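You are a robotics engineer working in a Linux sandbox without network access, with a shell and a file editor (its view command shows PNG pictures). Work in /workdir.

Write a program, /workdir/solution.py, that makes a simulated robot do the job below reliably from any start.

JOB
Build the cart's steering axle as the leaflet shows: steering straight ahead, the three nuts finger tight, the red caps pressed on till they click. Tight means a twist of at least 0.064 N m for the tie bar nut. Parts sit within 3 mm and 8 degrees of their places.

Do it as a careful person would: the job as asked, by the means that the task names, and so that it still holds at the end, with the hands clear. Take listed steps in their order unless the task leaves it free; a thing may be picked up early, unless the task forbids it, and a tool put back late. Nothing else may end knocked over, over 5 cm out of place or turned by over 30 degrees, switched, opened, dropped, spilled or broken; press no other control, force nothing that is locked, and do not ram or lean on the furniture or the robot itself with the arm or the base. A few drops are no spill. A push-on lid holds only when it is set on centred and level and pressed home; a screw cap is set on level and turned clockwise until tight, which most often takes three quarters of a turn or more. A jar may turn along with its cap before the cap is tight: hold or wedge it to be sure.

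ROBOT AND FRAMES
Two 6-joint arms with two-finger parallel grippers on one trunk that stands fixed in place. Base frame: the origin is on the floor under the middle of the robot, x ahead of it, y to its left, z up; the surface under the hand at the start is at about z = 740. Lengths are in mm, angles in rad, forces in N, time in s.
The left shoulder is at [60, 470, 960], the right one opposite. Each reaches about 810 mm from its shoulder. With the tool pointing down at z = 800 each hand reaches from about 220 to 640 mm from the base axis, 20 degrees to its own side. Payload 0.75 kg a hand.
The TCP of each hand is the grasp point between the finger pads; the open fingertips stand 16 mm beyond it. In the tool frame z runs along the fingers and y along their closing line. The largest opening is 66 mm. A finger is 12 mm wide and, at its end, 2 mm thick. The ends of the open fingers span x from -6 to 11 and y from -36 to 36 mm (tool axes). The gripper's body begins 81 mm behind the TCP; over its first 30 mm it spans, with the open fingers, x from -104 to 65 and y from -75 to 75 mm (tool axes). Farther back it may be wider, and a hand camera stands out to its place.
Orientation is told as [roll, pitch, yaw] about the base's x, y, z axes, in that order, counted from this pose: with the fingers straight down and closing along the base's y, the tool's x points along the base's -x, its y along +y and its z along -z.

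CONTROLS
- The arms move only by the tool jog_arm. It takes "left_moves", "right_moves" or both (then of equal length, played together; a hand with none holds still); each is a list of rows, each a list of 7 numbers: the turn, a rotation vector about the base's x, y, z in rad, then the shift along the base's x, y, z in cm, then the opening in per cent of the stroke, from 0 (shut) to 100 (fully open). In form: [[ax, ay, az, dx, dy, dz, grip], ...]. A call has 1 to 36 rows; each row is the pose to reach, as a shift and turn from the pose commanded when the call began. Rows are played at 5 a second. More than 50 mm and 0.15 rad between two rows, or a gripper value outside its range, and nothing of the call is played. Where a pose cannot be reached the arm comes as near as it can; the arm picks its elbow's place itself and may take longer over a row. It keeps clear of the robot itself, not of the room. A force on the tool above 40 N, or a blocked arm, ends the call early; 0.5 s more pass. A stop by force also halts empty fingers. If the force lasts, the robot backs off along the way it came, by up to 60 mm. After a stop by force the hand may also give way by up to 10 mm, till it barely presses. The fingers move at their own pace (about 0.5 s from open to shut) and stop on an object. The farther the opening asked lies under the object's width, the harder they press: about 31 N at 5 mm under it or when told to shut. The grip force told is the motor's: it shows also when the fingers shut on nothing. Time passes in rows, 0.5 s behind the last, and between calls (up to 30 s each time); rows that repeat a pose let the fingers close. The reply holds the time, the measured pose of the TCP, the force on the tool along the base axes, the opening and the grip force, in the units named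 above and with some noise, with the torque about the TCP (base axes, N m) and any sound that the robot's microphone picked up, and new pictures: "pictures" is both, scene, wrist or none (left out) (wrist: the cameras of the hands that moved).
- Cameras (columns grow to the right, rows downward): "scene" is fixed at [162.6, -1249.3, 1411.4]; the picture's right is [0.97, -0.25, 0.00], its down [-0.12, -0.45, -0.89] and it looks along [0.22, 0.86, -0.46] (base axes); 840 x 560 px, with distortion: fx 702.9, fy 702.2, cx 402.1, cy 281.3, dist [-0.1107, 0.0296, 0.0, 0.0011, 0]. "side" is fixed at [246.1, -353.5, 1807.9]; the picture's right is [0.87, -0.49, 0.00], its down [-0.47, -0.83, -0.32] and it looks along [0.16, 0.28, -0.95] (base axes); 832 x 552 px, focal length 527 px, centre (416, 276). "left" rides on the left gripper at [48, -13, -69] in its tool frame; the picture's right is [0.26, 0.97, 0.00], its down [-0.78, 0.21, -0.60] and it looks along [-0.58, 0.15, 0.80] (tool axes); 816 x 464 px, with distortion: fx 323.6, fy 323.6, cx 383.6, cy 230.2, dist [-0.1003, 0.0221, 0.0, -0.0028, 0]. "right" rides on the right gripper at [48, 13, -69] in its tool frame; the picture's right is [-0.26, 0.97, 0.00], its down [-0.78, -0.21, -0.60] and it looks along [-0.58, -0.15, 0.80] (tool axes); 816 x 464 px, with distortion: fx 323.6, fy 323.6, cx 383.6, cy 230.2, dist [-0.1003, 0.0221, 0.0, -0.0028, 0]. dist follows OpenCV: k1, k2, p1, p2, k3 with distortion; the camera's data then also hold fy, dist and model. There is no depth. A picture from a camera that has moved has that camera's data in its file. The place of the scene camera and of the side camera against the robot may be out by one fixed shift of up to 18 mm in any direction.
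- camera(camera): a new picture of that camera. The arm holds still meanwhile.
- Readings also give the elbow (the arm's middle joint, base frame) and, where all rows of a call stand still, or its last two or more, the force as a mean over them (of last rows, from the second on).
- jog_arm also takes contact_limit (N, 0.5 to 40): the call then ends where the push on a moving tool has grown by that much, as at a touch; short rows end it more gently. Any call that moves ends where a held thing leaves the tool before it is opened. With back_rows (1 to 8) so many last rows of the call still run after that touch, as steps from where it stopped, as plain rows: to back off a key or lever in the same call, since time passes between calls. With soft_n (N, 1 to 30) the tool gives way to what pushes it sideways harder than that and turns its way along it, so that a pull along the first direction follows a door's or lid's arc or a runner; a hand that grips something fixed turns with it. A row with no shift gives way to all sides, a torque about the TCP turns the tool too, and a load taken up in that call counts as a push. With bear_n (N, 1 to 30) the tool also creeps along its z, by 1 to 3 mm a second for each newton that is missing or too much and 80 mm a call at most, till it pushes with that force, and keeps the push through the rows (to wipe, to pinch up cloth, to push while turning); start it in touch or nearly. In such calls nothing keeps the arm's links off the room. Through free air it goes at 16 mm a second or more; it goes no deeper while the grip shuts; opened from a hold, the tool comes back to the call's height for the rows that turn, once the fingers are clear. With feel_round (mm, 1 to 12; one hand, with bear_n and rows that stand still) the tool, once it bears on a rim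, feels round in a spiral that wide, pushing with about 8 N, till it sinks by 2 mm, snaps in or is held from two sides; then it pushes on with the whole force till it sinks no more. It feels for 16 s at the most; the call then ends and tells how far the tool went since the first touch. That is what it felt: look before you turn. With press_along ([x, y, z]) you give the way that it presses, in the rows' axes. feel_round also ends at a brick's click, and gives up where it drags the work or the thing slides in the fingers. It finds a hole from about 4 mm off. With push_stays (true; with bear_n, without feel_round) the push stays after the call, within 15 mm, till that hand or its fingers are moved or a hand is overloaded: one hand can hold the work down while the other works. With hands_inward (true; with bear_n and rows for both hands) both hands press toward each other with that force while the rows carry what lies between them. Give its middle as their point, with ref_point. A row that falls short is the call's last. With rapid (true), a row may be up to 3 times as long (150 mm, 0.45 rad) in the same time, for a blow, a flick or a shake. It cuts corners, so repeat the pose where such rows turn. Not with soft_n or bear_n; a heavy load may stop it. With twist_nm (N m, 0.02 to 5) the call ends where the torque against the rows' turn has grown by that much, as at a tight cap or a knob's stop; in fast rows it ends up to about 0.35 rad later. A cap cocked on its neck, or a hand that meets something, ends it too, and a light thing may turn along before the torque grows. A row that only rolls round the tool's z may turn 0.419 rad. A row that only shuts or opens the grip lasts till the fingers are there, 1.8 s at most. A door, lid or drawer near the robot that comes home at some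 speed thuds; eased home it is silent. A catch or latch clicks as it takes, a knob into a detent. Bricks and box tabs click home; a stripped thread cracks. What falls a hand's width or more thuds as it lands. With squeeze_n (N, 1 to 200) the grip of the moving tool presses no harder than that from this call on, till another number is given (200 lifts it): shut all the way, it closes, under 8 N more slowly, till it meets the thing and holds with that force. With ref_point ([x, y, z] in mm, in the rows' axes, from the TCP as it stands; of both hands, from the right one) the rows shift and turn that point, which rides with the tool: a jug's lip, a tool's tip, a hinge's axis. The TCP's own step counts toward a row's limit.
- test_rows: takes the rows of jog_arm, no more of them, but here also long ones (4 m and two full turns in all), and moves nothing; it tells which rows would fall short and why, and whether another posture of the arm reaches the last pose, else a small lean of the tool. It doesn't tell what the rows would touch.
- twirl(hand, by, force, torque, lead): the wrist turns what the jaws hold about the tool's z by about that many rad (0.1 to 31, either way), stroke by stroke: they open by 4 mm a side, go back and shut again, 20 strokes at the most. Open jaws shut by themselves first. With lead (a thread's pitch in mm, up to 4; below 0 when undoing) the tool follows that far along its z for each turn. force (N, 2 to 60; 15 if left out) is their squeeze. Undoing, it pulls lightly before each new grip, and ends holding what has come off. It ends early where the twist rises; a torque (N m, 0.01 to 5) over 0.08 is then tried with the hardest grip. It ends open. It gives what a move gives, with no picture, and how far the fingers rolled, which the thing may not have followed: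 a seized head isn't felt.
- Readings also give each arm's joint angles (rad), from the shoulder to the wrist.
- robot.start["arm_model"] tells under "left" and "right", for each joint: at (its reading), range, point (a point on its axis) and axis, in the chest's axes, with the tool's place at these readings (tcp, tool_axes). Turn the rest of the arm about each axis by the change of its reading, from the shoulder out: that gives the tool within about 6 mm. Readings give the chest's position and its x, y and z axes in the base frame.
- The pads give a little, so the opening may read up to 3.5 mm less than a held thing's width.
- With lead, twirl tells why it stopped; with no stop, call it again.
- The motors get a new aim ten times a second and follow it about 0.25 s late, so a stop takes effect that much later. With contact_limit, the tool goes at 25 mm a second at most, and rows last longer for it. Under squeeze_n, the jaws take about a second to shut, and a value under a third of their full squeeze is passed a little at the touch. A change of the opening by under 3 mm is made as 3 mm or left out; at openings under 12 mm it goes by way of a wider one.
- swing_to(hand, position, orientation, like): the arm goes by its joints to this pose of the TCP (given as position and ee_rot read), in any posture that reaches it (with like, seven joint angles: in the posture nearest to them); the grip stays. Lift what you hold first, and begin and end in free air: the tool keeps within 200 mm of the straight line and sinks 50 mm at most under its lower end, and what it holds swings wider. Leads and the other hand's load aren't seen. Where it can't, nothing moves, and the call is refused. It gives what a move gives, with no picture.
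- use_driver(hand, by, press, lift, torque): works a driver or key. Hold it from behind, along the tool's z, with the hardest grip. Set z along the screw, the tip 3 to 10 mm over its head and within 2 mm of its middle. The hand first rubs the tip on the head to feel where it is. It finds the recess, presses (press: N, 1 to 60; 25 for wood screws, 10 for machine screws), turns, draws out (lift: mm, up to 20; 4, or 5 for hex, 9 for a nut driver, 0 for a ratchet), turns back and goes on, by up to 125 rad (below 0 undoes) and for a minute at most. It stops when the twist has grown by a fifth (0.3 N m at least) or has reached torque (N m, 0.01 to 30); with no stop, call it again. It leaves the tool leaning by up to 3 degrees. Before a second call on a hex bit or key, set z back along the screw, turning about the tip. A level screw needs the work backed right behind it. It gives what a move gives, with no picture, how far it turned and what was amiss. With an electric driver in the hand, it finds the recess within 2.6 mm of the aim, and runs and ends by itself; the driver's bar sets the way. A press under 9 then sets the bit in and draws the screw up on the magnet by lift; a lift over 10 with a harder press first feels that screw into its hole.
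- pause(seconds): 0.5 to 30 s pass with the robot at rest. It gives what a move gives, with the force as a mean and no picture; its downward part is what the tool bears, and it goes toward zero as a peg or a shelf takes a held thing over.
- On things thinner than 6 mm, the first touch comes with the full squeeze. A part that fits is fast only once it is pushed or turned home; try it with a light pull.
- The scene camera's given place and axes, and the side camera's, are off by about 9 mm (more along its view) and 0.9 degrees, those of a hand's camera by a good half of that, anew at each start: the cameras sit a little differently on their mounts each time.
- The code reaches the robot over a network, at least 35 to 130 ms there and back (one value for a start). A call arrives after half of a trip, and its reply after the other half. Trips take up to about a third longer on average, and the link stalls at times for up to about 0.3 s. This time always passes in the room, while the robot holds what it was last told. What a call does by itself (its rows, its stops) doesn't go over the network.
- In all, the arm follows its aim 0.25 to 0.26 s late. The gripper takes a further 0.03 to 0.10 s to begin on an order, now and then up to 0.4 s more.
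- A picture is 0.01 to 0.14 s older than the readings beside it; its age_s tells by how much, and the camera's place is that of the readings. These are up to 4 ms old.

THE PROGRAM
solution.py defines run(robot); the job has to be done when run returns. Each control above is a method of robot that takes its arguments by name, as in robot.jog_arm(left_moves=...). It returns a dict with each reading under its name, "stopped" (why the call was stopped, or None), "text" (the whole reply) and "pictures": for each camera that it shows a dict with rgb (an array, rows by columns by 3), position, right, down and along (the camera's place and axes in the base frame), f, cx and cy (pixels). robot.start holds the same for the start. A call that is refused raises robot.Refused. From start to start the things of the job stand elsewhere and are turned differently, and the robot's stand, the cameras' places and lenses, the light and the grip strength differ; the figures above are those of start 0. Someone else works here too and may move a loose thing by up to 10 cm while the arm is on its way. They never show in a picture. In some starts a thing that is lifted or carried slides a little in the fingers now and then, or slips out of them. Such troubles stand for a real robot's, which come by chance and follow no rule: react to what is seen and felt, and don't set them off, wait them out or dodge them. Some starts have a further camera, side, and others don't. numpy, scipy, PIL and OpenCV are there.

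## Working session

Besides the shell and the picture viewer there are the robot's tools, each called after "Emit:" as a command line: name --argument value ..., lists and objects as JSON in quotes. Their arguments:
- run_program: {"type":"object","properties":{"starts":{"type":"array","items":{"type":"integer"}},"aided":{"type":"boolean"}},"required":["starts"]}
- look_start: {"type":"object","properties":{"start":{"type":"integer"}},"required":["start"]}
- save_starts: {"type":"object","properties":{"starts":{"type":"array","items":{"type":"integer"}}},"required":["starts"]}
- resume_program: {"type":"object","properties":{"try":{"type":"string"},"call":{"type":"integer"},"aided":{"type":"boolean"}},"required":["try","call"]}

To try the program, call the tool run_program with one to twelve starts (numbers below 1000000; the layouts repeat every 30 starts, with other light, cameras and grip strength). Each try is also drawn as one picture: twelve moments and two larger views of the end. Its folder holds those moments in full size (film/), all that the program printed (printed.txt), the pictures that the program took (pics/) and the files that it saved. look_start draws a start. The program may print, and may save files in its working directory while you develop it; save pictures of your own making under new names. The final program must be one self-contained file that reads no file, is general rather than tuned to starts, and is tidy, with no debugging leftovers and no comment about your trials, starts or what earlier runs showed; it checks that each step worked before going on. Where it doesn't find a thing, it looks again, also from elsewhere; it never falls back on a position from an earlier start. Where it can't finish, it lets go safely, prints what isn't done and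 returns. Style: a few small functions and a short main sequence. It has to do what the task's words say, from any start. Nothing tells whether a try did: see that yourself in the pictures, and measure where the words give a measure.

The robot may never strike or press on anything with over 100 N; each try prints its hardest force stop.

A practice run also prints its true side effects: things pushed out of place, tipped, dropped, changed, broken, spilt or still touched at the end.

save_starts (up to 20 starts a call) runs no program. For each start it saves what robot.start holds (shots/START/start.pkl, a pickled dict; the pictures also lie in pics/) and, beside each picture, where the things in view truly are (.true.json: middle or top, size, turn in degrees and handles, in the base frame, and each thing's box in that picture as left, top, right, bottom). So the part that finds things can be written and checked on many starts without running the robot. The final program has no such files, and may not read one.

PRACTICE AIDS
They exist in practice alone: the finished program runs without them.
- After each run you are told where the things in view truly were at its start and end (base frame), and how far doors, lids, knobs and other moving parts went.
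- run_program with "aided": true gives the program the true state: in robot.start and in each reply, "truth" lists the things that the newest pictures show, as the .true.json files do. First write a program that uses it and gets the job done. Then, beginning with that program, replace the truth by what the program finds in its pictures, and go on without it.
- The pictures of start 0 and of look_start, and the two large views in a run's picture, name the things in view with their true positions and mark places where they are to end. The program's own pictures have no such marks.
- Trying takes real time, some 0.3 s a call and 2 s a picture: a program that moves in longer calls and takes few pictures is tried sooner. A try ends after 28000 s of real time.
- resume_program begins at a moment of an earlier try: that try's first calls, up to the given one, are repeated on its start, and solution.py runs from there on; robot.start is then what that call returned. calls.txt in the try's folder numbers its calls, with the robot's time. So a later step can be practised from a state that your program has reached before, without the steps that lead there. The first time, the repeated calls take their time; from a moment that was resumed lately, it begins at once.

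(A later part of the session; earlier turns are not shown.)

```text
truly, at the end (base frame, mm): left steering knuckle middle [467.0, 67.0, 800.0], turned -91.0 degrees; right steering knuckle middle [467.0, -267.0, 800.0], turned -90.0 degrees; steering yoke middle [426.0, -99.0, 801.0], turned -90.0 degrees; steering tie bar middle [508.0, -100.0, 801.0], turned -90.0 degrees; thrust collar middle [428.0, 41.0, 781.0], turned -117.0 degrees; link spacer middle [508.0, 39.0, 794.0], turned -170.0 degrees; tie bar washer middle [508.0, -240.0, 804.0], turned -102.0 degrees; thrust collar middle [429.0, -99.0, 781.0], turned -110.0 degrees; link spacer middle [508.0, -239.0, 794.0], turned 122.0 degrees; tie bar washer middle [508.0, 39.0, 804.0], turned 127.0 degrees; thrust collar middle [428.0, -239.0, 781.0], turned -150.0 degrees; link spacer middle [508.0, -100.0, 794.0], turned -165.0 degrees; tie bar washer middle [508.0, -100.0, 804.0], turned -47.0 degrees; drawbar pin middle [351.0, -100.0, 784.0], turned 179.0 degrees; tie bar nut middle [508.0, -99.0, 809.0], turned 107.0 degrees; kingpin cap middle [428.0, -99.0, 825.0], turned -1.0 degrees
s] at grasp [-1.17 -0.67  0.46  0.09 -0.21  0.52]
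[846 1673s] gripped [-1.37 -0.57  0.04  0.02 -0.12  0.48] 32.3 of 32.0
[847 1674s] track yoke 0.59 [-0.16  0.04  0.62] -30.5
[847 1674s] steer -32.2 [3.6, 4.5, -1.9] 32.3
[848 1676s] track yoke 0.7 [ 0.6  -0.07 -0.05] -12.1
[848 1676s] steer -15.0 [3.9, 3.6, -1.0] 32.3
[849 1677s] track yoke 0.7 [0.69 0.31 0.04] -1.8
[849 1677s] steer -4.6 [1.5, 1.6, -0.1] 32.3
[850 1678s] track yoke 0.72 [ 0.63  0.33 -0.03] -0.6
[850 1678s] steer -2.9 [-1.8, -3.0, 2.1] 32.3
[854 1686s] track right knuckle 0.53 [-0.04  1.01  0.37] -1.7
[856 1692s] track left knuckle 0.53 [0.54 0.24 0.3 ] -1.5
[858 1699s] track yoke 0.68 [-0.16  0.46  0.46] -0.5
[859 1701s] track right knuckle 0.6 [-0.22  0.67  0.93] -1.7
[861 1708s] track left knuckle 0.55 [0.4  0.36 0.53] -1.6
[861 1708s] MARK drawbar pin
[864 1718s] examine drawbar pin 0.93 [ 103.4  -358.73   22.08] moved [0.18 0.44 0.12] tilt 0
[864 1718s] plan right 0.3 True [-77.99   0.9    6.7 ] tilt 0
[867 1722s] at grasp [-0.13 -0.02 -0.47  0.01 -0.05  0.14]
[868 1724s] gripped [-0.22  0.19 -0.66 -0.04 -0.06  0.14] 18.5 of 20.0
[869 1726s] in hand 0.68 18.5 [ 0.63  0.38 -0.13] [ 0.08  2.19 -0.03]
[871 1730s] in hand 0.8 18.5 [-1.37  0.09  0.29] [ 0.12 -0.12  0.01]
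[871 1730s] track yoke 0.63 [0.45 0.58 0.21] -0.9
[873 1732s] lined up [0. 0.] [ 0.34 -0.58 31.86 -0.02 -0.14 -0.  ]
[874 1734s] threading [-0.33 -0.21 22.91 -0.16  0.03  0.03] rise 30 [-0.2, 1.0, 1.1]
[875 1735s] down 0 [-0.15 -0.27  8.97 -0.06 -0.01  0.11] [0.4, 1.5, 1.3]
[876 1736s] down 0 [ 0.21  0.2   1.06  0.12 -0.15  0.04] [0.1, -0.7, 5.6]
[879 1740s] track yoke 0.62 [0.27 0.97 0.45] -0.8
[879 1740s] seat drawbar pin 0.91 0.96 [ 0.39 -0.35  2.43]
[879 1740s] MARK set_steering
[880 1743s] track yoke 0.63 [0.09 0.46 0.38] -0.4
[881 1744s] track right knuckle 0.49 [0.3  0.53 0.16] -1.3
[885 1750s] at grasp [-0.16  0.29  0.44  0.02 -0.07 -0.08]
[886 1752s] gripped [-0.37  0.16 -0.19  0.19  0.04 -0.08] 21.4 of 22.0
[887 1753s] track right knuckle 0.41 [ 0.15  0.28 -0.23] -0.6
[887 1753s] steer 0.0 [-2.0, -1.8, 1.7] 21.4
[888 1754s] track right knuckle 0.42 [ 0.33  0.63 -0.01] -0.4
[888 1754s] steer 0.9 [-2.9, -1.3, 2.3] 21.4
[893 1765s] track left knuckle 0.5 [0.81 0.23 0.69] -0.7
[895 1771s] track yoke 0.63 [-0.09  0.58  0.13] -0.3
[896 1773s] track right knuckle 0.53 [-0.48  0.79 -0.3 ] -0.2
[898 1780s] track left knuckle 0.51 [0.48 0.72 0.66] -1.1
The steering axle is built.
[900 1784s] MARK end
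real s 3645 cpu s 208

start 108: the program ran to its end; ended at 1948 s after 936 calls; force stops 0; side effects: none; picture: runs/030_start108/film.png
truly, at the start (base frame, mm): left steering knuckle middle [520.0, 260.0, 768.0], turned -113.0 degrees; right steering knuckle middle [501.0, -531.0, 756.0], turned -74.0 degrees; steering yoke middle [501.0, -435.0, 768.0], turned -90.0 degrees; steering tie bar middle [581.0, -50.0, 768.0], turned -90.0 degrees; thrust collar middle [342.0, -97.0, 756.0], turned 118.0 degrees; link spacer middle [504.0, 15.0, 757.0], turned 179.0 degrees; tie bar washer middle [385.0, -282.0, 762.0], turned -90.0 degrees; thrust collar middle [482.0, 148.0, 756.0], turned -30.0 degrees; link spacer middle [360.0, 34.0, 757.0], turned 72.0 degrees; tie bar washer middle [385.0, -334.0, 762.0], turned -90.0 degrees; thrust collar middle [404.0, 377.0, 751.0], turned 146.0 degrees; link spacer middle [310.0, 387.0, 745.0], turned 40.0 degrees; tie bar washer middle [385.0, -386.0, 762.0], turned -90.0 degrees; drawbar pin middle [287.0, -246.0, 762.0], turned -26.0 degrees; tie bar nut middle [344.0, -485.0, 744.0], turned -1.0 degrees; kingpin cap middle [260.0, -78.0, 747.0], turned 116.0 degrees
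truly, at the end (base frame, mm): left steering knuckle middle [467.0, 117.0, 800.0], turned -90.0 degrees; right steering knuckle middle [467.0, -217.0, 800.0], turned -89.0 degrees; steering yoke middle [426.0, -51.0, 801.0], turned -90.0 degrees; steering tie bar middle [509.0, -50.0, 801.0], turned -90.0 degrees; thrust collar middle [429.0, -191.0, 781.0], turned 96.0 degrees; tie bar washer middle [508.0, 89.0, 804.0], turned -34.0 degrees; thrust collar middle [429.0, -51.0, 781.0], turned -171.0 degrees; link spacer middle [509.0, -189.0, 794.0], turned 48.0 degrees; tie bar washer middle [509.0, -51.0, 804.0], turned -86.0 degrees; thrust collar middle [428.0, 90.0, 781.0], turned -18.0 degrees; link spacer middle [508.0, 90.0, 794.0], turned 29.0 degrees; tie bar washer middle [509.0, -190.0, 804.0], turned -87.0 degrees; drawbar pin middle [351.0, -50.0, 784.0], turned -5.0 degrees; tie bar nut middle [509.0, -51.0, 809.0], turned 59.0 degrees; kingpin cap middle [428.0, 89.0, 825.0], turned -84.0 degrees; tie bar nut middle [508.0, 89.0, 809.0], turned 23.0 degrees
 32.0
[882 1832s] track yoke 0.5 [-0.24 -0.05  0.57] -55.8
[882 1832s] steer -55.5 [2.4, -2.9, 1.3] 32.2
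[883 1834s] track yoke 0.49 [ 0.16 -0.52  0.29] -39.3
[883 1834s] steer -38.4 [-3.0, 5.7, 3.1] 32.2
[884 1836s] track yoke 0.54 [ 0.69 -0.94  0.48] -22.3
[884 1836s] steer -21.2 [-4.5, 7.5, 4.1] 32.2
[885 1838s] track yoke 0.7 [ 1.13 -0.78  0.08] -5.2
[885 1838s] steer -4.0 [-4.7, 9.0, 3.6] 32.2
[886 1839s] track yoke 0.65 [ 1.29 -0.64 -0.06] -0.1
[886 1839s] steer 1.2 [-5.1, 8.4, 3.9] 32.2
[891 1851s] track right knuckle 0.53 [ 0.41 -0.3   0.77] -0.5
[893 1857s] track left knuckle 0.57 [ 0.28 -0.69 -0.99] -0.9
[895 1864s] track yoke 0.61 [0.52 0.13 0.3 ] 0.1
[896 1866s] track right knuckle 0.42 [ 0.11 -0.35  0.45] -0.5
[898 1873s] track left knuckle 0.57 [ 0.5  -0.79 -1.13] -0.9
[898 1873s] MARK drawbar pin
[901 1884s] examine drawbar pin 0.98 [-141.4  -195.79    9.74] moved [-0.02  0.25 -0.07] tilt 0
[901 1884s] plan right 0.3 True [-78.    -0.03   6.7 ] tilt 0
[904 1888s] at grasp [ 0.   -0.39  0.35  0.   -0.08 -0.13]
[905 1890s] gripped [-0.31 -0.38 -0.15 -0.08  0.01 -0.13] 18.5 of 20.0
[906 1892s] in hand 0.53 18.5 [ 0.16  1.14 -0.46] [-0.08  2.52 -0.01]
[908 1895s] in hand 0.84 18.5 [-0.1   0.43  0.2 ] [0.17 1.02 0.01]
[908 1895s] track yoke 0.57 [ 0.   -0.17 -0.39] -0.4
[909 1896s] lined up [0. 0.] [-0.52 -0.17 31.94 -0.24  0.07  0.24]
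[910 1897s] threading [-0.68  1.5  24.33  0.48 -0.08 -0.15] rise 30 [-0.4, 0.6, 1.7]
[911 1898s] down 0 [ 0.16  0.99 11.27  0.15 -0.2  -0.09] [-0.4, 1.2, 1.0]
[912 1900s] down 0 [ 0.34  1.65  2.11  0.26 -0.21 -0.23] [-1.4, 0.3, 3.7]
[915 1904s] track yoke 0.57 [-0.1  -0.07 -0.69] -2.5
[915 1904s] seat drawbar pin 0.93 0.9 [ 0.54 -0.51  2.71]
[915 1904s] MARK set_steering
[916 1906s] track yoke 0.54 [-0.06 -0.4   0.2 ] -2.0
[920 1912s] at grasp [-0.29  0.14 -0.75  0.12  0.08  0.08]
[921 1914s] gripped [-0.23 -0.26 -0.88  0.    0.09 -0.04] 21.6 of 22.0
[922 1915s] track right knuckle 0.37 [ 0.36 -0.48 -0.02] 0.0
[922 1915s] steer 0.6 [-2.6, -3.1, -0.7] 21.6
[923 1916s] track right knuckle 0.35 [ 0.15 -0.24 -0.05] 1.1
[923 1916s] steer 1.5 [-3.6, -3.6, -0.8] 21.6
[927 1922s] track right knuckle 0.48 [-0.01 -0.12 -0.53] 0.2
[929 1928s] track left knuckle 0.57 [ 0.15 -0.49 -1.04] -0.3
[931 1935s] track yoke 0.59 [0.38 0.08 0.86] 0.0
[932 1937s] track right knuckle 0.54 [0.29 0.12 1.03] 0.4
[934 1944s] track left knuckle 0.57 [ 0.51 -0.74 -0.98] -0.3
The steering axle is built.
[936 1948s] MARK end
real s 3798 cpu s 270

start 106: the program ran to its end; ended at 2021 s after 989 calls; force stops 0; side effects: none; picture: runs/030_start106/film.png
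truly, at the start (base frame, mm): left steering knuckle middle [540.0, 229.0, 768.0], turned -72.0 degrees; right steering knuckle middle [471.0, -252.0, 768.0], turned -10.0 degrees; steering yoke middle [518.0, -439.0, 766.0], turned 174.0 degrees; steering tie bar middle [581.0, 0.0, 768.0], turned -90.0 degrees; thrust collar middle [288.0, 180.0, 752.0], turned -113.0 degrees; link spacer middle [436.0, 188.0, 757.0], turned 111.0 degrees; tie bar washer middle [385.0, -232.0, 762.0], turned -90.0 degrees; thrust collar middle [333.0, 12.0, 756.0], turned -76.0 degrees; link spacer middle [276.0, 224.0, 748.0], turned 93.0 degrees; tie bar washer middle [385.0, -284.0, 762.0], turned -90.0 degrees; thrust collar middle [476.0, 407.0, 756.0], turned 49.0 degrees; link spacer middle [313.0, 367.0, 757.0], turned -31.0 degrees; tie bar washer middle [385.0, -336.0, 762.0], turned -90.0 degrees; drawbar pin middle [342.0, -180.0, 774.0], turned 127.0 degrees; tie bar nut middle [596.0, -242.0, 756.0], turned -6.0 degrees; kingpin cap middle [360.0, 278.0, 759.0], turned 55.0 degrees
truly, at the end (base frame, mm): left steering knuckle middle [467.0, 167.0, 800.0], turned -90.0 degrees; right steering knuckle middle [467.0, -167.0, 800.0], turned -89.0 degrees; steering yoke middle [426.0, 0.0, 801.0], turned -90.0 degrees; steering tie bar middle [508.0, 0.0, 801.0], turned -90.0 degrees; thrust collar middle [428.0, 140.0, 781.0], turned 126.0 degrees; thrust collar middle [429.0, -140.0, 781.0], turned -115.0 degrees; link spacer middle [507.0, 140.0, 794.0], turned 81.0 degrees; tie bar washer middle [508.0, 140.0, 804.0], turned -20.0 degrees; link spacer middle [508.0, -1.0, 794.0], turned -96.0 degrees; tie bar washer middle [509.0, -140.0, 804.0], turned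 -85.0 degrees; drawbar pin middle [351.0, 0.0, 784.0], turned 128.0 degrees; tie bar nut middle [508.0, -1.0, 809.0], turned -31.0 degrees; kingpin cap middle [428.0, 0.0, 825.0], turned 37.0 degrees; tie bar nut middle [508.0, 139.0, 809.0], turned -123.0 degrees; kingpin cap middle [428.0, 140.0, 825.0], turned 32.0 degrees; tie bar nut middle [508.0, -139.0, 809.0], turned 143.0 degrees
ipped [-0.19  0.09 -0.47  0.07 -0.04  0.21] 18.5 of 20.0
[937 1935s] in hand 0.83 18.5 [ 0.13  0.48 -0.05] [ 0.14  3.17 -0.01]
[939 1938s] in hand 0.79 18.5 [-0.31 -0.04  0.27] [ 0.08  0.04 -0.02]
[939 1938s] track yoke 0.6 [-0.01 -0.55  0.43] -0.4
[943 1942s] lined up [0. 0.] [-0.84 -0.58 32.37 -0.13  0.17  0.21]
[944 1944s] threading [ 1.63  4.58 29.89  1.06 -0.81 -0.41] rise 30 [-0.2, -0.4, 5.4]
[946 1946s] in hand 0.82 18.5 [-0.14  0.23 -0.11] [-0.05  0.39 -0.01]
[946 1946s] track yoke 0.61 [-0.19 -0.56  0.63] -2.4
[948 1948s] lined up [0.75 0.5 ] [ 1.03  0.67 33.32 -0.33  0.03 -0.07]
[949 1950s] threading [ 2.77  4.66 28.83  0.94 -0.62 -0.17] rise 30 [0.8, 3.0, 11.6]
[951 1952s] in hand 0.76 18.5 [ 0.09  0.03 -0.04] [ 0.01  0.15 -0.  ]
[951 1952s] track yoke 0.61 [-0.17 -0.51  0.48] -4.5
[955 1956s] lined up [-1.    1.25] [-1.48  1.33 31.94 -0.17  0.18  0.05]
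[956 1957s] threading [ 1.19  5.41 29.33  0.98 -0.51  0.01] rise 30 [0.4, 2.4, 8.2]
[958 1959s] in hand 0.77 18.5 [ 0.05 -0.08 -0.05] [-0.03 -0.55 -0.  ]
[958 1959s] track yoke 0.55 [-0.27 -0.55  0.66] -5.4
[960 1962s] lined up [ 1.   -1.25] [ 1.58 -0.76 33.53  0.3  -0.28  0.22]
[961 1963s] threading [-0.37 -0.86 21.75 -0.1   0.12 -0.06] rise 30 [1.0, 0.5, -0.1]
[962 1964s] down 0 [ 0.79  1.16  7.58  0.11 -0.07 -0.05] [-0.2, 0.7, 0.5]
[963 1966s] down 0 [ 1.19  2.52  2.03  0.4  -0.18 -0.16] [0.1, 0.5, 2.7]
[966 1970s] track yoke 0.57 [ 0.2  -0.2   0.17] -7.1
[966 1970s] seat drawbar pin 0.69 0.97 [ 0.26 -0.36  2.26]
[966 1970s] MARK set_steering
[967 1974s] track yoke 0.81 [ 0.1  -0.05  0.4 ] -6.5
[971 1980s] at grasp [ 0.34 -0.38 -0.61 -0.02  0.1  -0.17]
[972 1982s] gripped [ 0.64 -0.68 -1.19  0.02 -0.02 -0.  ] 21.6 of 22.0
[973 1983s] track right knuckle 0.45 [0.09 0.16 0.54] -2.6
[973 1983s] steer -1.3 [-4.0, -3.8, 2.5] 21.6
[974 1984s] track right knuckle 0.42 [-0.04  0.26  0.42] -0.7
[974 1984s] steer 1.7 [-5.5, -4.2, 4.3] 21.6
[975 1985s] track right knuckle 0.43 [0.21 0.36 0.16] -0.1
[975 1985s] steer 2.8 [-7.1, -5.5, 3.7] 21.6
[976 1987s] track right knuckle 0.44 [0.05 0.3  0.21] 0.3
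[976 1987s] steer 3.6 [-6.0, -5.7, 3.5] 21.6
[980 1992s] track right knuckle 0.61 [ 0.11  0.24 -0.1 ] 0.6
[982 1999s] track left knuckle 0.59 [ 0.12 -0.64  0.21] -0.2
[983 2002s] track yoke 0.6 [ 0.01 -0.   -0.71] -0.4
[985 2010s] track right knuckle 0.63 [ 0.59  0.12 -0.01] 1.1
[987 2016s] track left knuckle 0.63 [ 0.01 -0.37  0.17] -0.3
The steering axle is built.
[989 2021s] MARK end
real s 3971 cpu s 261

start 91: the program ran to its end; ended at 1929 s after 980 calls; force stops 1, the hardest at 52 N; side effects: none; picture: runs/030_start91/film.png
truly, at the start (base frame, mm): left steering knuckle middle [521.0, 246.0, 768.0], turned -90.0 degrees; right steering knuckle middle [487.0, -295.0, 768.0], turned -66.0 degrees; steering yoke middle [534.0, -484.0, 764.0], turned 102.0 degrees; steering tie bar middle [581.0, -50.0, 768.0], turned -90.0 degrees; thrust collar middle [504.0, 18.0, 756.0], turned 57.0 degrees; link spacer middle [351.0, -67.0, 757.0], turned -104.0 degrees; tie bar washer middle [385.0, -282.0, 762.0], turned -90.0 degrees; thrust collar middle [296.0, 157.0, 756.0], turned -116.0 degrees; link spacer middle [307.0, 260.0, 757.0], turned -34.0 degrees; tie bar washer middle [385.0, -334.0, 762.0], turned -90.0 degrees; thrust collar middle [326.0, 384.0, 744.0], turned -169.0 degrees; link spacer middle [471.0, 323.0, 757.0], turned 55.0 degrees; tie bar washer middle [385.0, -386.0, 762.0], turned -90.0 degrees; drawbar pin middle [317.0, -234.0, 774.0], turned -69.0 degrees; tie bar nut middle [307.0, -411.0, 756.0], turned 76.0 degrees; kingpin cap middle [523.0, 174.0, 759.0], turned -74.0 degrees
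truly, at the end (base frame, mm): left steering knuckle middle [467.0, 117.0, 800.0], turned -90.0 degrees; right steering knuckle middle [467.0, -218.0, 800.0], turned -90.0 degrees; steering yoke middle [427.0, -50.0, 801.0], turned -90.0 degrees; steering tie bar middle [509.0, -51.0, 801.0], turned -90.0 degrees; thrust collar middle [429.0, 90.0, 781.0], turned -24.0 degrees; link spacer middle [509.0, -189.0, 794.0], turned 174.0 degrees; tie bar washer middle [508.0, -190.0, 804.0], turned -110.0 degrees; thrust collar middle [429.0, -190.0, 781.0], turned -137.0 degrees; link spacer middle [509.0, -51.0, 794.0], turned -56.0 degrees; tie bar washer middle [509.0, -50.0, 804.0], turned -66.0 degrees; thrust collar middle [429.0, -50.0, 781.0], turned -125.0 degrees; link spacer middle [508.0, 90.0, 794.0], turned 3.0 degrees; tie bar washer middle [509.0, 90.0, 804.0], turned -29.0 degrees; drawbar pin middle [352.0, -50.0, 784.0], turned -55.0 degrees; tie bar nut middle [509.0, -190.0, 809.0], turned 129.0 degrees; kingpin cap middle [428.0, -190.0, 825.0], turned -129.0 degrees
 -38.5
[921 1806s] steer -36.9 [-2.0, 3.8, 1.6] 32.0
[922 1808s] track yoke 0.55 [ 0.94 -0.57  0.04] -21.2
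[922 1808s] steer -19.7 [-4.5, 8.6, 4.0] 32.0
[923 1810s] track yoke 0.7 [ 1.46 -0.28 -0.24] -3.9
[923 1810s] steer -2.6 [-4.5, 8.7, 1.8] 31.9
[924 1812s] track yoke 0.67 [ 1.38 -0.45  0.08] 0.3
[924 1812s] steer 1.4 [-5.6, 9.6, 2.9] 31.9
[929 1823s] track right knuckle 0.55 [ 0.62 -0.8  -0.07] -0.1
[931 1830s] track left knuckle 0.6 [ 0.72 -0.96 -0.52] -0.3
[933 1837s] track yoke 0.65 [ 0.22 -0.86 -0.43] 0.9
[934 1839s] track right knuckle 0.5 [ 0.49 -0.64  0.26] 0.2
[936 1845s] track left knuckle 0.61 [ 0.58 -0.64 -0.77] -0.3
[936 1845s] MARK drawbar pin
[939 1856s] examine drawbar pin 0.95 [-110.95 -183.87   22.11] moved [-0.37  0.03  0.17] tilt 0
[939 1856s] plan right 0.3 True [-78.    -0.08   6.7 ] tilt 0
[942 1860s] at grasp [ 0.33  0.72 -1.36 -0.19 -0.13  0.04]
[943 1862s] gripped [ 0.63  0.75 -1.37 -0.32 -0.17  0.38] 18.5 of 20.0
[944 1864s] in hand 0.8 18.5 [ 0.23 -0.23 -0.5 ] [-0.13  0.32  0.02]
[946 1867s] in hand 0.87 18.5 [0.26 0.15 0.12] [-0.22 -0.08  0.04]
[946 1867s] track yoke 0.62 [ 0.73 -0.47 -0.12] 0.4
[950 1871s] lined up [0. 0.] [ 0.7   1.72 32.89  0.37 -0.34 -0.19]
[951 1872s] threading [ 0.27  1.51 24.39  0.32 -0.18  0.21] rise 30 [-1.0, 0.8, 1.6]
[952 1874s] down 0 [ 0.1   0.98 10.5   0.38 -0.08  0.17] [0.7, 1.0, 1.6]
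[953 1875s] down 0 [ 1.14  2.01  3.13  0.57 -0.32  0.19] [0.4, -0.5, 4.1]
[954 1876s] down 0 [ 1.21  1.97  2.93  0.52 -0.41  0.19] [-0.5, -0.7, 4.0]
[955 1877s] down 1 [ 1.2   1.86  2.23  0.52 -0.41  0.19] [-1.0, -1.2, 6.2]
[958 1881s] track yoke 0.55 [ 0.84 -0.36 -0.05] -1.1
[958 1881s] seat drawbar pin 0.96 0.86 [ 0.63 -0.43  4.16]
[958 1881s] MARK set_steering
[959 1884s] track yoke 0.64 [ 0.6  -0.14 -0.42] -1.3
[963 1890s] at grasp [ 0.5  -0.15  1.57  0.15 -0.26  0.07]
[965 1893s] gripped [ 0.29 -0.66  1.17  0.14 -0.26  0.07] 21.4 of 22.0
[966 1894s] track right knuckle 0.39 [-0.5  -0.82 -0.46] -0.4
[966 1894s] steer 0.3 [-1.5, -1.1, 2.5] 21.4
[967 1895s] track right knuckle 0.4 [-0.54 -0.74 -0.56] -0.1
[967 1895s] steer 1.2 [-2.1, -1.3, 4.4] 21.4
[971 1902s] track right knuckle 0.51 [ 0.62 -0.26  0.41] -0.2
[973 1908s] track left knuckle 0.63 [ 0.74 -0.59 -0.47] 0.0
[975 1916s] track yoke 0.65 [ 0.53 -0.73 -0.26] 0.3
[976 1918s] track right knuckle 0.51 [ 0.37 -0.58  0.16] 0.4
[978 1924s] track left knuckle 0.64 [ 0.45 -0.74 -0.58] -0.0
The steering axle is built.
[980 1929s] MARK end
real s 3850 cpu s 226

start 92: the program ran to its end; ended at 1854 s after 906 calls; force stops 0; side effects: none; picture: runs/030_start92/film.png
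truly, at the start (base frame, mm): left steering knuckle middle [522.0, 246.0, 768.0], turned -90.0 degrees; right steering knuckle middle [520.0, -309.0, 768.0], turned -96.0 degrees; steering yoke middle [347.0, -492.0, 764.0], turned -71.0 degrees; steering tie bar middle [581.0, -50.0, 768.0], turned -90.0 degrees; thrust collar middle [534.0, 90.0, 756.0], turned -124.0 degrees; link spacer middle [298.0, 82.0, 757.0], turned -20.0 degrees; tie bar washer middle [385.0, -282.0, 762.0], turned -90.0 degrees; thrust collar middle [611.0, 98.0, 756.0], turned 43.0 degrees; link spacer middle [538.0, 182.0, 757.0], turned -26.0 degrees; tie bar washer middle [385.0, -334.0, 762.0], turned -90.0 degrees; thrust collar middle [438.0, 381.0, 752.0], turned -173.0 degrees; link spacer middle [316.0, 362.0, 757.0], turned -141.0 degrees; tie bar washer middle [385.0, -386.0, 762.0], turned -90.0 degrees; drawbar pin middle [280.0, -347.0, 762.0], turned 84.0 degrees; tie bar nut middle [609.0, -375.0, 756.0], turned 27.0 degrees; kingpin cap middle [300.0, 240.0, 759.0], turned 77.0 degrees
truly, at the end (base frame, mm): left steering knuckle middle [466.0, 118.0, 800.0], turned -90.0 degrees; right steering knuckle middle [467.0, -217.0, 800.0], turned -90.0 degrees; steering yoke middle [426.0, -50.0, 801.0], turned -90.0 degrees; steering tie bar middle [508.0, -49.0, 801.0], turned -90.0 degrees; thrust collar middle [429.0, -190.0, 781.0], turned -145.0 degrees; link spacer middle [509.0, -189.0, 794.0], turned -37.0 degrees; tie bar washer middle [508.0, -189.0, 804.0], turned -106.0 degrees; thrust collar middle [428.0, -50.0, 781.0], turned 28.0 degrees; link spacer middle [507.0, 90.0, 794.0], turned -45.0 degrees; tie bar washer middle [508.0, -49.0, 804.0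], turned -89.0 degrees; thrust collar middle [428.0, 91.0, 781.0], turned 92.0 degrees; link spacer middle [508.0, -50.0, 794.0], turned 150.0 degrees; tie bar washer middle [508.0, 90.0, 804.0], turned -58.0 degrees; drawbar pin middle [351.0, -50.0, 784.0], turned 113.0 degrees; tie bar nut middle [509.0, -189.0, 809.0], turned 59.0 degrees; kingpin cap middle [428.0, -50.0, 825.0], turned -127.0 degrees
.8, 5.5, 1.2] 32.1
[838 1713s] track yoke 0.68 [ 0.34  0.25 -0.02] -4.0
[838 1713s] steer -0.6 [2.3, 4.2, 1.6] 32.1
[839 1715s] track yoke 0.71 [0.2  0.14 0.04] 0.2
[839 1715s] steer 3.4 [2.4, 3.4, -0.2] 32.1
[843 1722s] track right knuckle 0.51 [-0.    0.43  0.51] -0.6
[845 1728s] track left knuckle 0.46 [ 0.04 -0.3   0.02] -0.6
[847 1735s] track yoke 0.67 [0.4  0.18 0.13] 0.6
[848 1738s] track right knuckle 0.52 [0.55 0.04 0.47] -0.8
[850 1744s] track left knuckle 0.5 [-0.27 -0.54 -0.52] -0.3
[850 1744s] MARK drawbar pin
[853 1756s] examine drawbar pin 0.99 [-148.59 -296.95    9.81] moved [-0.18 -0.47  0.06] tilt 0
[853 1756s] plan right 0.3 True [-78.    -0.42   6.7 ] tilt 0
[856 1760s] at grasp [ 2.33  1.42  1.1   0.08 -0.68  0.26]
[859 1763s] gripped [ 0.23  0.23  0.2  -0.28 -0.01 -0.05] 18.6 of 20.0
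[860 1765s] in hand 0.59 18.6 [ 0.86 -0.11 -0.84] [-0.03  1.65  0.  ]
[862 1768s] in hand 0.66 18.6 [-0.29 -0.45  0.15] [ 0.07 -1.2  -0.04]
[862 1768s] track yoke 0.64 [ 0.04  0.15 -0.51] -0.0
[866 1773s] lined up [0. 0.] [ 0.72  0.43 33.88 -0.02  0.02 -0.04]
[867 1774s] threading [ 0.54 -0.93 20.38  0.05 -0.1   0.  ] rise 30 [1.4, 0.4, 0.7]
[868 1775s] down 0 [ 0.56 -1.3   3.99  0.01 -0.17 -0.01] [1.8, 1.3, 1.0]
[869 1776s] down 0 [ 1.22  1.46  1.47  0.41 -0.45 -0.24] [-1.1, -1.9, 5.0]
[872 1781s] track yoke 0.58 [ 0.16  0.39 -0.56] -1.4
[872 1781s] seat drawbar pin 0.97 0.89 [ 0.36 -0.18  2.91]
[872 1781s] MARK set_steering
[873 1783s] track yoke 0.57 [-0.13  0.63 -0.04] -1.0
[874 1785s] track right knuckle 0.62 [0.25 0.03 0.32] -1.6
[878 1791s] at grasp [-0.17 -0.15 -0.62  0.05  0.33  0.19]
[879 1792s] gripped [ 0.36  0.42 -0.7   0.17  0.2   0.41] 21.6 of 22.0
[880 1794s] track right knuckle 0.4 [ 0.3  -0.16  0.03] 0.9
[880 1794s] steer 0.0 [-3.6, -3.8, 1.0] 21.6
[885 1804s] track left knuckle 0.52 [-0.23 -0.48 -0.43] 0.1
[887 1812s] track yoke 0.68 [0.11 0.14 0.17] 0.4
[888 1814s] track right knuckle 0.5 [0.33 0.19 0.39] 1.4
[892 1820s] at grasp [ 0.93 -1.12  0.7  -0.12  0.03  0.  ]
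[893 1822s] gripped [ 1.15 -1.05  0.3  -0.06 -0.08 -0.01] 21.6 of 22.0
[894 1823s] track right knuckle 0.43 [ 0.31 -0.23  0.37] 0.1
[894 1823s] steer 0.0 [-1.0, 0.5, 4.5] 21.6
[899 1834s] track left knuckle 0.47 [-0.   -0.46 -0.48] 0.1
[901 1841s] track yoke 0.67 [0.43 0.13 0.11] 0.4
[902 1843s] track right knuckle 0.5 [ 0.33 -0.33  0.19] 1.1
[904 1849s] track left knuckle 0.51 [-0.1  -0.45 -0.67] -0.0
The steering axle is built.
[906 1854s] MARK end
real s 3866 cpu s 227

start 94: the program ran to its end; ended at 2224 s after 1078 calls; force stops 0; side effects: none; picture: runs/030_start94/film.png
truly, at the start (base frame, mm): left steering knuckle middle [536.0, 244.0, 768.0], turned -90.0 degrees; right steering knuckle middle [577.0, -351.0, 768.0], turned 9.0 degrees; steering yoke middle [441.0, -492.0, 763.0], turned -76.0 degrees; steering tie bar middle [581.0, -50.0, 768.0], turned -90.0 degrees; thrust collar middle [339.0, 272.0, 756.0], turned -26.0 degrees; link spacer middle [309.0, 218.0, 757.0], turned 149.0 degrees; tie bar washer middle [385.0, -282.0, 762.0], turned -90.0 degrees; thrust collar middle [477.0, 175.0, 756.0], turned 3.0 degrees; link spacer middle [547.0, 160.0, 757.0], turned -85.0 degrees; tie bar washer middle [385.0, -334.0, 762.0], turned -90.0 degrees; thrust collar middle [415.0, 297.0, 756.0], turned 101.0 degrees; link spacer middle [279.0, 145.0, 745.0], turned -146.0 degrees; tie bar washer middle [385.0, -386.0, 762.0], turned -90.0 degrees; drawbar pin middle [283.0, -248.0, 762.0], turned -74.0 degrees; tie bar nut middle [275.0, -325.0, 744.0], turned -31.0 degrees; kingpin cap middle [263.0, 87.0, 747.0], turned -26.0 degrees
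truly, at the end (base frame, mm): left steering knuckle middle [467.0, 117.0, 800.0], turned -90.0 degrees; right steering knuckle middle [468.0, -217.0, 800.0], turned -89.0 degrees; steering yoke middle [426.0, -50.0, 801.0], turned -90.0 degrees; steering tie bar middle [509.0, -50.0, 801.0], turned -90.0 degrees; thrust collar middle [429.0, -190.0, 781.0], turned -84.0 degrees; link spacer middle [508.0, -188.0, 794.0], turned 121.0 degrees; tie bar washer middle [508.0, 90.0, 804.0], turned -40.0 degrees; thrust collar middle [428.0, 90.0, 781.0], turned 0.0 degrees; link spacer middle [508.0, 90.0, 794.0], turned -109.0 degrees; tie bar washer middle [509.0, -190.0, 804.0], turned -83.0 degrees; thrust collar middle [428.0, -50.0, 781.0], turned -65.0 degrees; link spacer middle [509.0, -50.0, 794.0], turned 116.0 degrees; tie bar washer middle [509.0, -49.0, 804.0], turned -70.0 degrees; drawbar pin middle [351.0, -50.0, 784.0], turned -68.0 degrees; tie bar nut middle [509.0, -49.0, 809.0], turned 0.0 degrees; kingpin cap middle [428.0, 90.0, 825.0], turned -79.0 degrees
3 2111s] steer -3.1 [1.9, 2.8, -1.0] 33.0
[1024 2112s] track yoke 0.73 [-0.04 -0.19  0.6 ] 0.2
[1024 2112s] steer -1.5 [3.8, 3.8, 0.5] 33.0
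[1028 2119s] track right knuckle 0.5 [-0.26 -0.12 -0.16] -1.0
[1030 2126s] track left knuckle 0.6 [ 0.28 -0.12  0.39] -0.9
[1032 2133s] track yoke 0.7 [ 0.28 -0.16 -0.27] 0.2
[1033 2135s] track right knuckle 0.53 [-0.2  -0.35 -0.32] -0.7
[1035 2141s] track left knuckle 0.6 [ 0.14 -0.26  0.49] -0.9
[1035 2141s] MARK drawbar pin
[1038 2153s] examine drawbar pin 0.99 [-145.27 -198.21   10.21] moved [-0.05  0.05  0.26] tilt 0
[1038 2153s] plan right 0.3 True [-78.    -0.26   6.7 ] tilt 0
[1041 2157s] at grasp [-1.71 -1.45 -1.52 -0.41  0.61  0.4 ]
[1043 2160s] gripped [ 1.39  1.06  1.16  0.02  0.05 -0.12] 18.6 of 20.0
[1044 2161s] in hand 0.8 18.6 [ 0.07  0.62 -0.52] [-0.32  0.28  0.07]
[1046 2164s] in hand 0.9 18.6 [-0.03  0.22 -0.01] [-0.15 -0.16  0.02]
[1046 2164s] track yoke 0.65 [-0.21  0.06  0.33] -0.5
[1048 2167s] lined up [0. 0.] [ 0.65  0.27 32.21  0.02 -0.02  0.01]
[1049 2168s] threading [ 0.1  -0.91 22.07  0.18 -0.19  0.13] rise 30 [0.2, 0.3, 1.4]
[1050 2169s] down 0 [ 0.11 -0.81  5.66  0.09 -0.13  0.14] [0.2, -0.3, 1.4]
[1051 2170s] down 0 [ 0.22  0.95  1.56  0.15  0.17 -0.09] [-1.7, -4.2, 5.1]
[1054 2175s] track yoke 0.59 [-0.01  0.09  0.58] -1.4
[1054 2175s] seat drawbar pin 0.95 0.94 [ 0.44 -0.19  3.53]
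[1054 2175s] MARK set_steering
[1055 2177s] track yoke 0.67 [0.03 0.31 0.05] -1.3
[1059 2183s] at grasp [ 0.51 -0.24 -0.17  0.32 -0.24  0.01]
[1060 2185s] gripped [ 0.62 -0.74 -0.37  0.1  -0.22 -0.05] 21.8 of 22.0
[1061 2186s] track right knuckle 0.43 [ 0.09 -0.08 -0.36] -1.1
[1061 2186s] steer 0.6 [-1.6, -0.4, 3.1] 21.8
[1062 2187s] track right knuckle 0.44 [ 0.21  0.24 -0.3 ] -0.5
[1062 2187s] steer 2.3 [-5.4, -4.5, 2.9] 21.8
[1063 2188s] track right knuckle 0.47 [ 0.18  0.26 -0.32] -0.2
[1063 2188s] steer 3.4 [-5.7, -3.7, 3.5] 21.8
[1064 2190s] track right knuckle 0.47 [ 0.08  0.25 -0.37] 0.1
[1064 2190s] steer 4.3 [-4.6, -3.9, 3.2] 21.6
[1065 2191s] track right knuckle 0.46 [ 0.14  0.22 -0.36] 0.4
[1065 2191s] steer 5.1 [-6.3, -5.3, 2.9] 21.6
[1069 2197s] track right knuckle 0.61 [ 0.03  0.4  -0.02] 0.3
[1071 2203s] track left knuckle 0.57 [0.4  0.12 0.49] -0.1
[1073 2210s] track yoke 0.67 [ 0.1   0.07 -0.22] 0.7
[1074 2213s] track right knuckle 0.56 [ 0.07 -0.2  -0.25] 1.1
[1076 2219s] track left knuckle 0.58 [ 0.29 -0.03  0.49] -0.0
The steering axle is built.
[1078 2224s] MARK end
real s 4220 cpu s 300

start 95: the program ran to its end; ended at 2023 s after 988 calls; force stops 0; side effects: none; picture: runs/030_start95/film.png
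truly, at the start (base frame, mm): left steering knuckle middle [471.0, 246.0, 768.0], turned -90.0 degrees; right steering knuckle middle [551.0, -335.0, 768.0], turned -22.0 degrees; steering yoke middle [442.0, -484.0, 764.0], turned 81.0 degrees; steering tie bar middle [531.0, -50.0, 768.0], turned -90.0 degrees; thrust collar middle [469.0, 35.0, 756.0], turned -113.0 degrees; link spacer middle [530.0, 158.0, 757.0], turned -92.0 degrees; tie bar washer middle [335.0, -282.0, 762.0], turned -90.0 degrees; thrust collar middle [385.0, 274.0, 756.0], turned 134.0 degrees; link spacer middle [433.0, 182.0, 757.0], turned 112.0 degrees; tie bar washer middle [335.0, -334.0, 762.0], turned -90.0 degrees; thrust collar middle [357.0, 367.0, 756.0], turned -172.0 degrees; link spacer middle [408.0, 413.0, 745.0], turned -116.0 degrees; tie bar washer middle [335.0, -386.0, 762.0], turned -90.0 degrees; drawbar pin middle [233.0, -327.0, 762.0], turned -35.0 degrees; tie bar nut middle [416.0, -330.0, 756.0], turned 129.0 degrees; kingpin cap middle [300.0, 48.0, 759.0], turned 11.0 degrees
truly, at the end (base frame, mm): left steering knuckle middle [417.0, 118.0, 800.0], turned -90.0 degrees; right steering knuckle middle [417.0, -217.0, 800.0], turned -90.0 degrees; steering yoke middle [376.0, -50.0, 801.0], turned -90.0 degrees; steering tie bar middle [459.0, -50.0, 801.0], turned -90.0 degrees; thrust collar middle [379.0, 91.0, 781.0], turned -112.0 degrees; link spacer middle [458.0, 90.0, 794.0], turned -102.0 degrees; tie bar washer middle [459.0, 91.0, 804.0], turned -54.0 degrees; thrust collar middle [379.0, -50.0, 781.0], turned 117.0 degrees; link spacer middle [459.0, -190.0, 794.0], turned 93.0 degrees; tie bar washer middle [459.0, -50.0, 804.0],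 turned -71.0 degrees; thrust collar middle [378.0, -190.0, 781.0], turned 158.0 degrees; link spacer middle [458.0, -50.0, 794.0], turned -3.0 degrees; tie bar washer middle [458.0, -190.0, 804.0], turned -85.0 degrees; drawbar pin middle [301.0, -50.0, 784.0], turned 5.0 degrees; tie bar nut middle [459.0, 90.0, 809.0], turned 171.0 degrees; kingpin cap middle [378.0, -50.0, 825.0], turned 8.0 degrees
14 0.15 0.02] -2.0
[931 1923s] MARK drawbar pin
[934 1935s] examine drawbar pin 0.95 [-144.68 -277.75   10.9 ] moved [ 0.57 -0.4   0.9 ] tilt 2
[934 1935s] plan right 0.3 True [-77.96   2.46   6.7 ] tilt 2
[937 1939s] at grasp [-0.04 -0.4   0.25  0.24 -0.21 -0.27]
[938 1940s] gripped [-0.44 -0.81 -0.25  0.21 -0.1  -0.27] 18.5 of 20.0
[939 1942s] in hand 0.51 18.5 [ 0.97 -0.93 -0.67] [-0.03 -0.34  0.03]
[941 1946s] in hand 0.72 18.5 [ 0.15 -0.89  0.32] [ 0.01 -1.56 -0.  ]
[941 1946s] track yoke 0.58 [0.32 0.37 0.56] -1.0
[945 1950s] lined up [0. 0.] [ 1.29  1.28 32.88  0.03 -0.08 -0.21]
[946 1951s] threading [ 0.97 -0.54 24.68  0.13 -0.11  0.01] rise 30 [2.1, 0.7, 1.4]
[947 1952s] down 0 [ 0.62 -0.52 10.37 -0.15  0.09  0.16] [0.6, 1.7, 0.7]
[948 1954s] down 0 [ 0.66  1.05  2.42  0.28 -0.08  0.2 ] [0.1, 0.8, 6.2]
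[951 1958s] track yoke 0.52 [0.4  0.43 0.48] -1.6
[951 1958s] seat drawbar pin 0.76 0.87 [ 0.62 -0.19  3.23]
[951 1958s] MARK set_steering
[952 1960s] track yoke 0.64 [ 0.11  0.43 -0.11] -1.6
[956 1967s] at grasp [-1.04 -0.39 -0.23 -0.3   0.24 -0.01]
[957 1968s] gripped [-0.67  0.12 -0.34 -0.02  0.17 -0.01] 21.7 of 22.0
[958 1969s] track right knuckle 0.4 [ 0.02 -0.04 -0.47] -2.0
[958 1969s] steer -0.4 [-1.9, -0.9, 0.0] 21.7
[959 1970s] track right knuckle 0.41 [ 0.15  0.05 -0.6 ] -1.3
[959 1970s] steer 1.2 [-3.8, -2.4, 0.7] 21.7
[960 1972s] track right knuckle 0.43 [ 0.06 -0.04 -0.48] -1.1
[960 1972s] steer 2.2 [-3.7, -3.7, 1.8] 21.7
[961 1973s] track right knuckle 0.41 [ 0.07  0.03 -0.43] -0.8
[961 1973s] steer 3.0 [-4.3, -4.0, 2.4] 21.7
[965 1979s] track right knuckle 0.48 [ 0.42  0.51 -0.29] -1.0
[967 1986s] track left knuckle 0.57 [ 0.91  0.21 -0.19] -1.2
[972 1995s] at grasp [ 1.95  1.13  0.97  0.35 -0.4  -0.07]
[975 1999s] gripped [-0.01 -0.09 -0.43 -0.15 -0.03  0.1 ] 21.7 of 22.0
[976 2000s] track right knuckle 0.39 [ 0.12 -0.05 -0.36] -1.1
[976 2000s] steer 0.2 [-2.9, -3.0, 0.6] 21.7
[977 2001s] track right knuckle 0.39 [ 0.03  0.19 -0.37] -0.7
[977 2001s] steer 1.6 [-2.5, -2.3, 1.6] 21.7
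[978 2002s] track right knuckle 0.41 [ 0.04  0.12 -0.45] -0.4
[978 2002s] steer 2.5 [-4.1, -4.2, 0.8] 21.7
[979 2004s] track right knuckle 0.41 [-0.12  0.02 -0.38] -0.0
[979 2004s] steer 3.4 [-3.7, -3.6, 0.6] 21.7
[983 2010s] track yoke 0.52 [ 0.09  0.3  -0.2 ] -0.6
[984 2012s] track right knuckle 0.51 [ 0.41  0.27 -0.47] -0.2
[986 2019s] track left knuckle 0.6 [ 0.75  0.22 -0.08] -0.2
The steering axle is built.
[988 2023s] MARK end
real s 3719 cpu s 267

start 97: the program ran to its end; ended at 1929 s after 962 calls; force stops 0; side effects: none; picture: runs/030_start97/film.png
truly, at the start (base frame, mm): left steering knuckle middle [539.0, 251.0, 768.0], turned -117.0 degrees; right steering knuckle middle [565.0, -326.0, 768.0], turned -133.0 degrees; steering yoke middle [445.0, -517.0, 756.0], turned 74.0 degrees; steering tie bar middle [581.0, -50.0, 768.0], turned -90.0 degrees; thrust collar middle [540.0, -70.0, 756.0], turned -6.0 degrees; link spacer middle [266.0, 282.0, 745.0], turned 155.0 degrees; tie bar washer middle [385.0, -282.0, 762.0], turned -90.0 degrees; thrust collar middle [527.0, 151.0, 756.0], turned -137.0 degrees; link spacer middle [416.0, 290.0, 757.0], turned 124.0 degrees; tie bar washer middle [385.0, -334.0, 762.0], turned -90.0 degrees; thrust collar middle [297.0, 336.0, 756.0], turned -158.0 degrees; link spacer middle [345.0, 357.0, 757.0], turned 22.0 degrees; tie bar washer middle [385.0, -386.0, 762.0], turned -90.0 degrees; drawbar pin middle [432.0, -280.0, 774.0], turned 171.0 degrees; tie bar nut middle [344.0, -341.0, 756.0], turned 25.0 degrees; kingpin cap middle [630.0, 125.0, 751.0], turned -101.0 degrees
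truly, at the end (base frame, mm): left steering knuckle middle [467.0, 117.0, 800.0], turned -90.0 degrees; right steering knuckle middle [467.0, -217.0, 800.0], turned -89.0 degrees; steering yoke middle [426.0, -50.0, 801.0], turned -90.0 degrees; steering tie bar middle [508.0, -50.0, 801.0], turned -90.0 degrees; thrust collar middle [428.0, -190.0, 781.0], turned 147.0 degrees; link spacer middle [507.0, 90.0, 794.0], turned 82.0 degrees; tie bar washer middle [508.0, 90.0, 804.0], turned -49.0 degrees; thrust collar middle [428.0, 90.0, 781.0], turned -116.0 degrees; link spacer middle [508.0, -50.0, 794.0], turned 93.0 degrees; tie bar washer middle [508.0, -189.0, 804.0], turned -58.0 degrees; link spacer middle [508.0, -189.0, 794.0], turned -52.0 degrees; tie bar washer middle [508.0, -50.0, 804.0], turned -63.0 degrees; drawbar pin middle [351.0, -49.0, 784.0], turned -148.0 degrees; tie bar nut middle [508.0, 90.0, 809.0], turned 13.0 degrees; kingpin cap middle [428.0, -50.0, 825.0], turned 80.0 degrees; tie bar nut middle [508.0, -50.0, 809.0], turned 178.0 degrees
s] at grasp [ 0.92 -0.73 -1.13 -0.26  0.2  -0.01]
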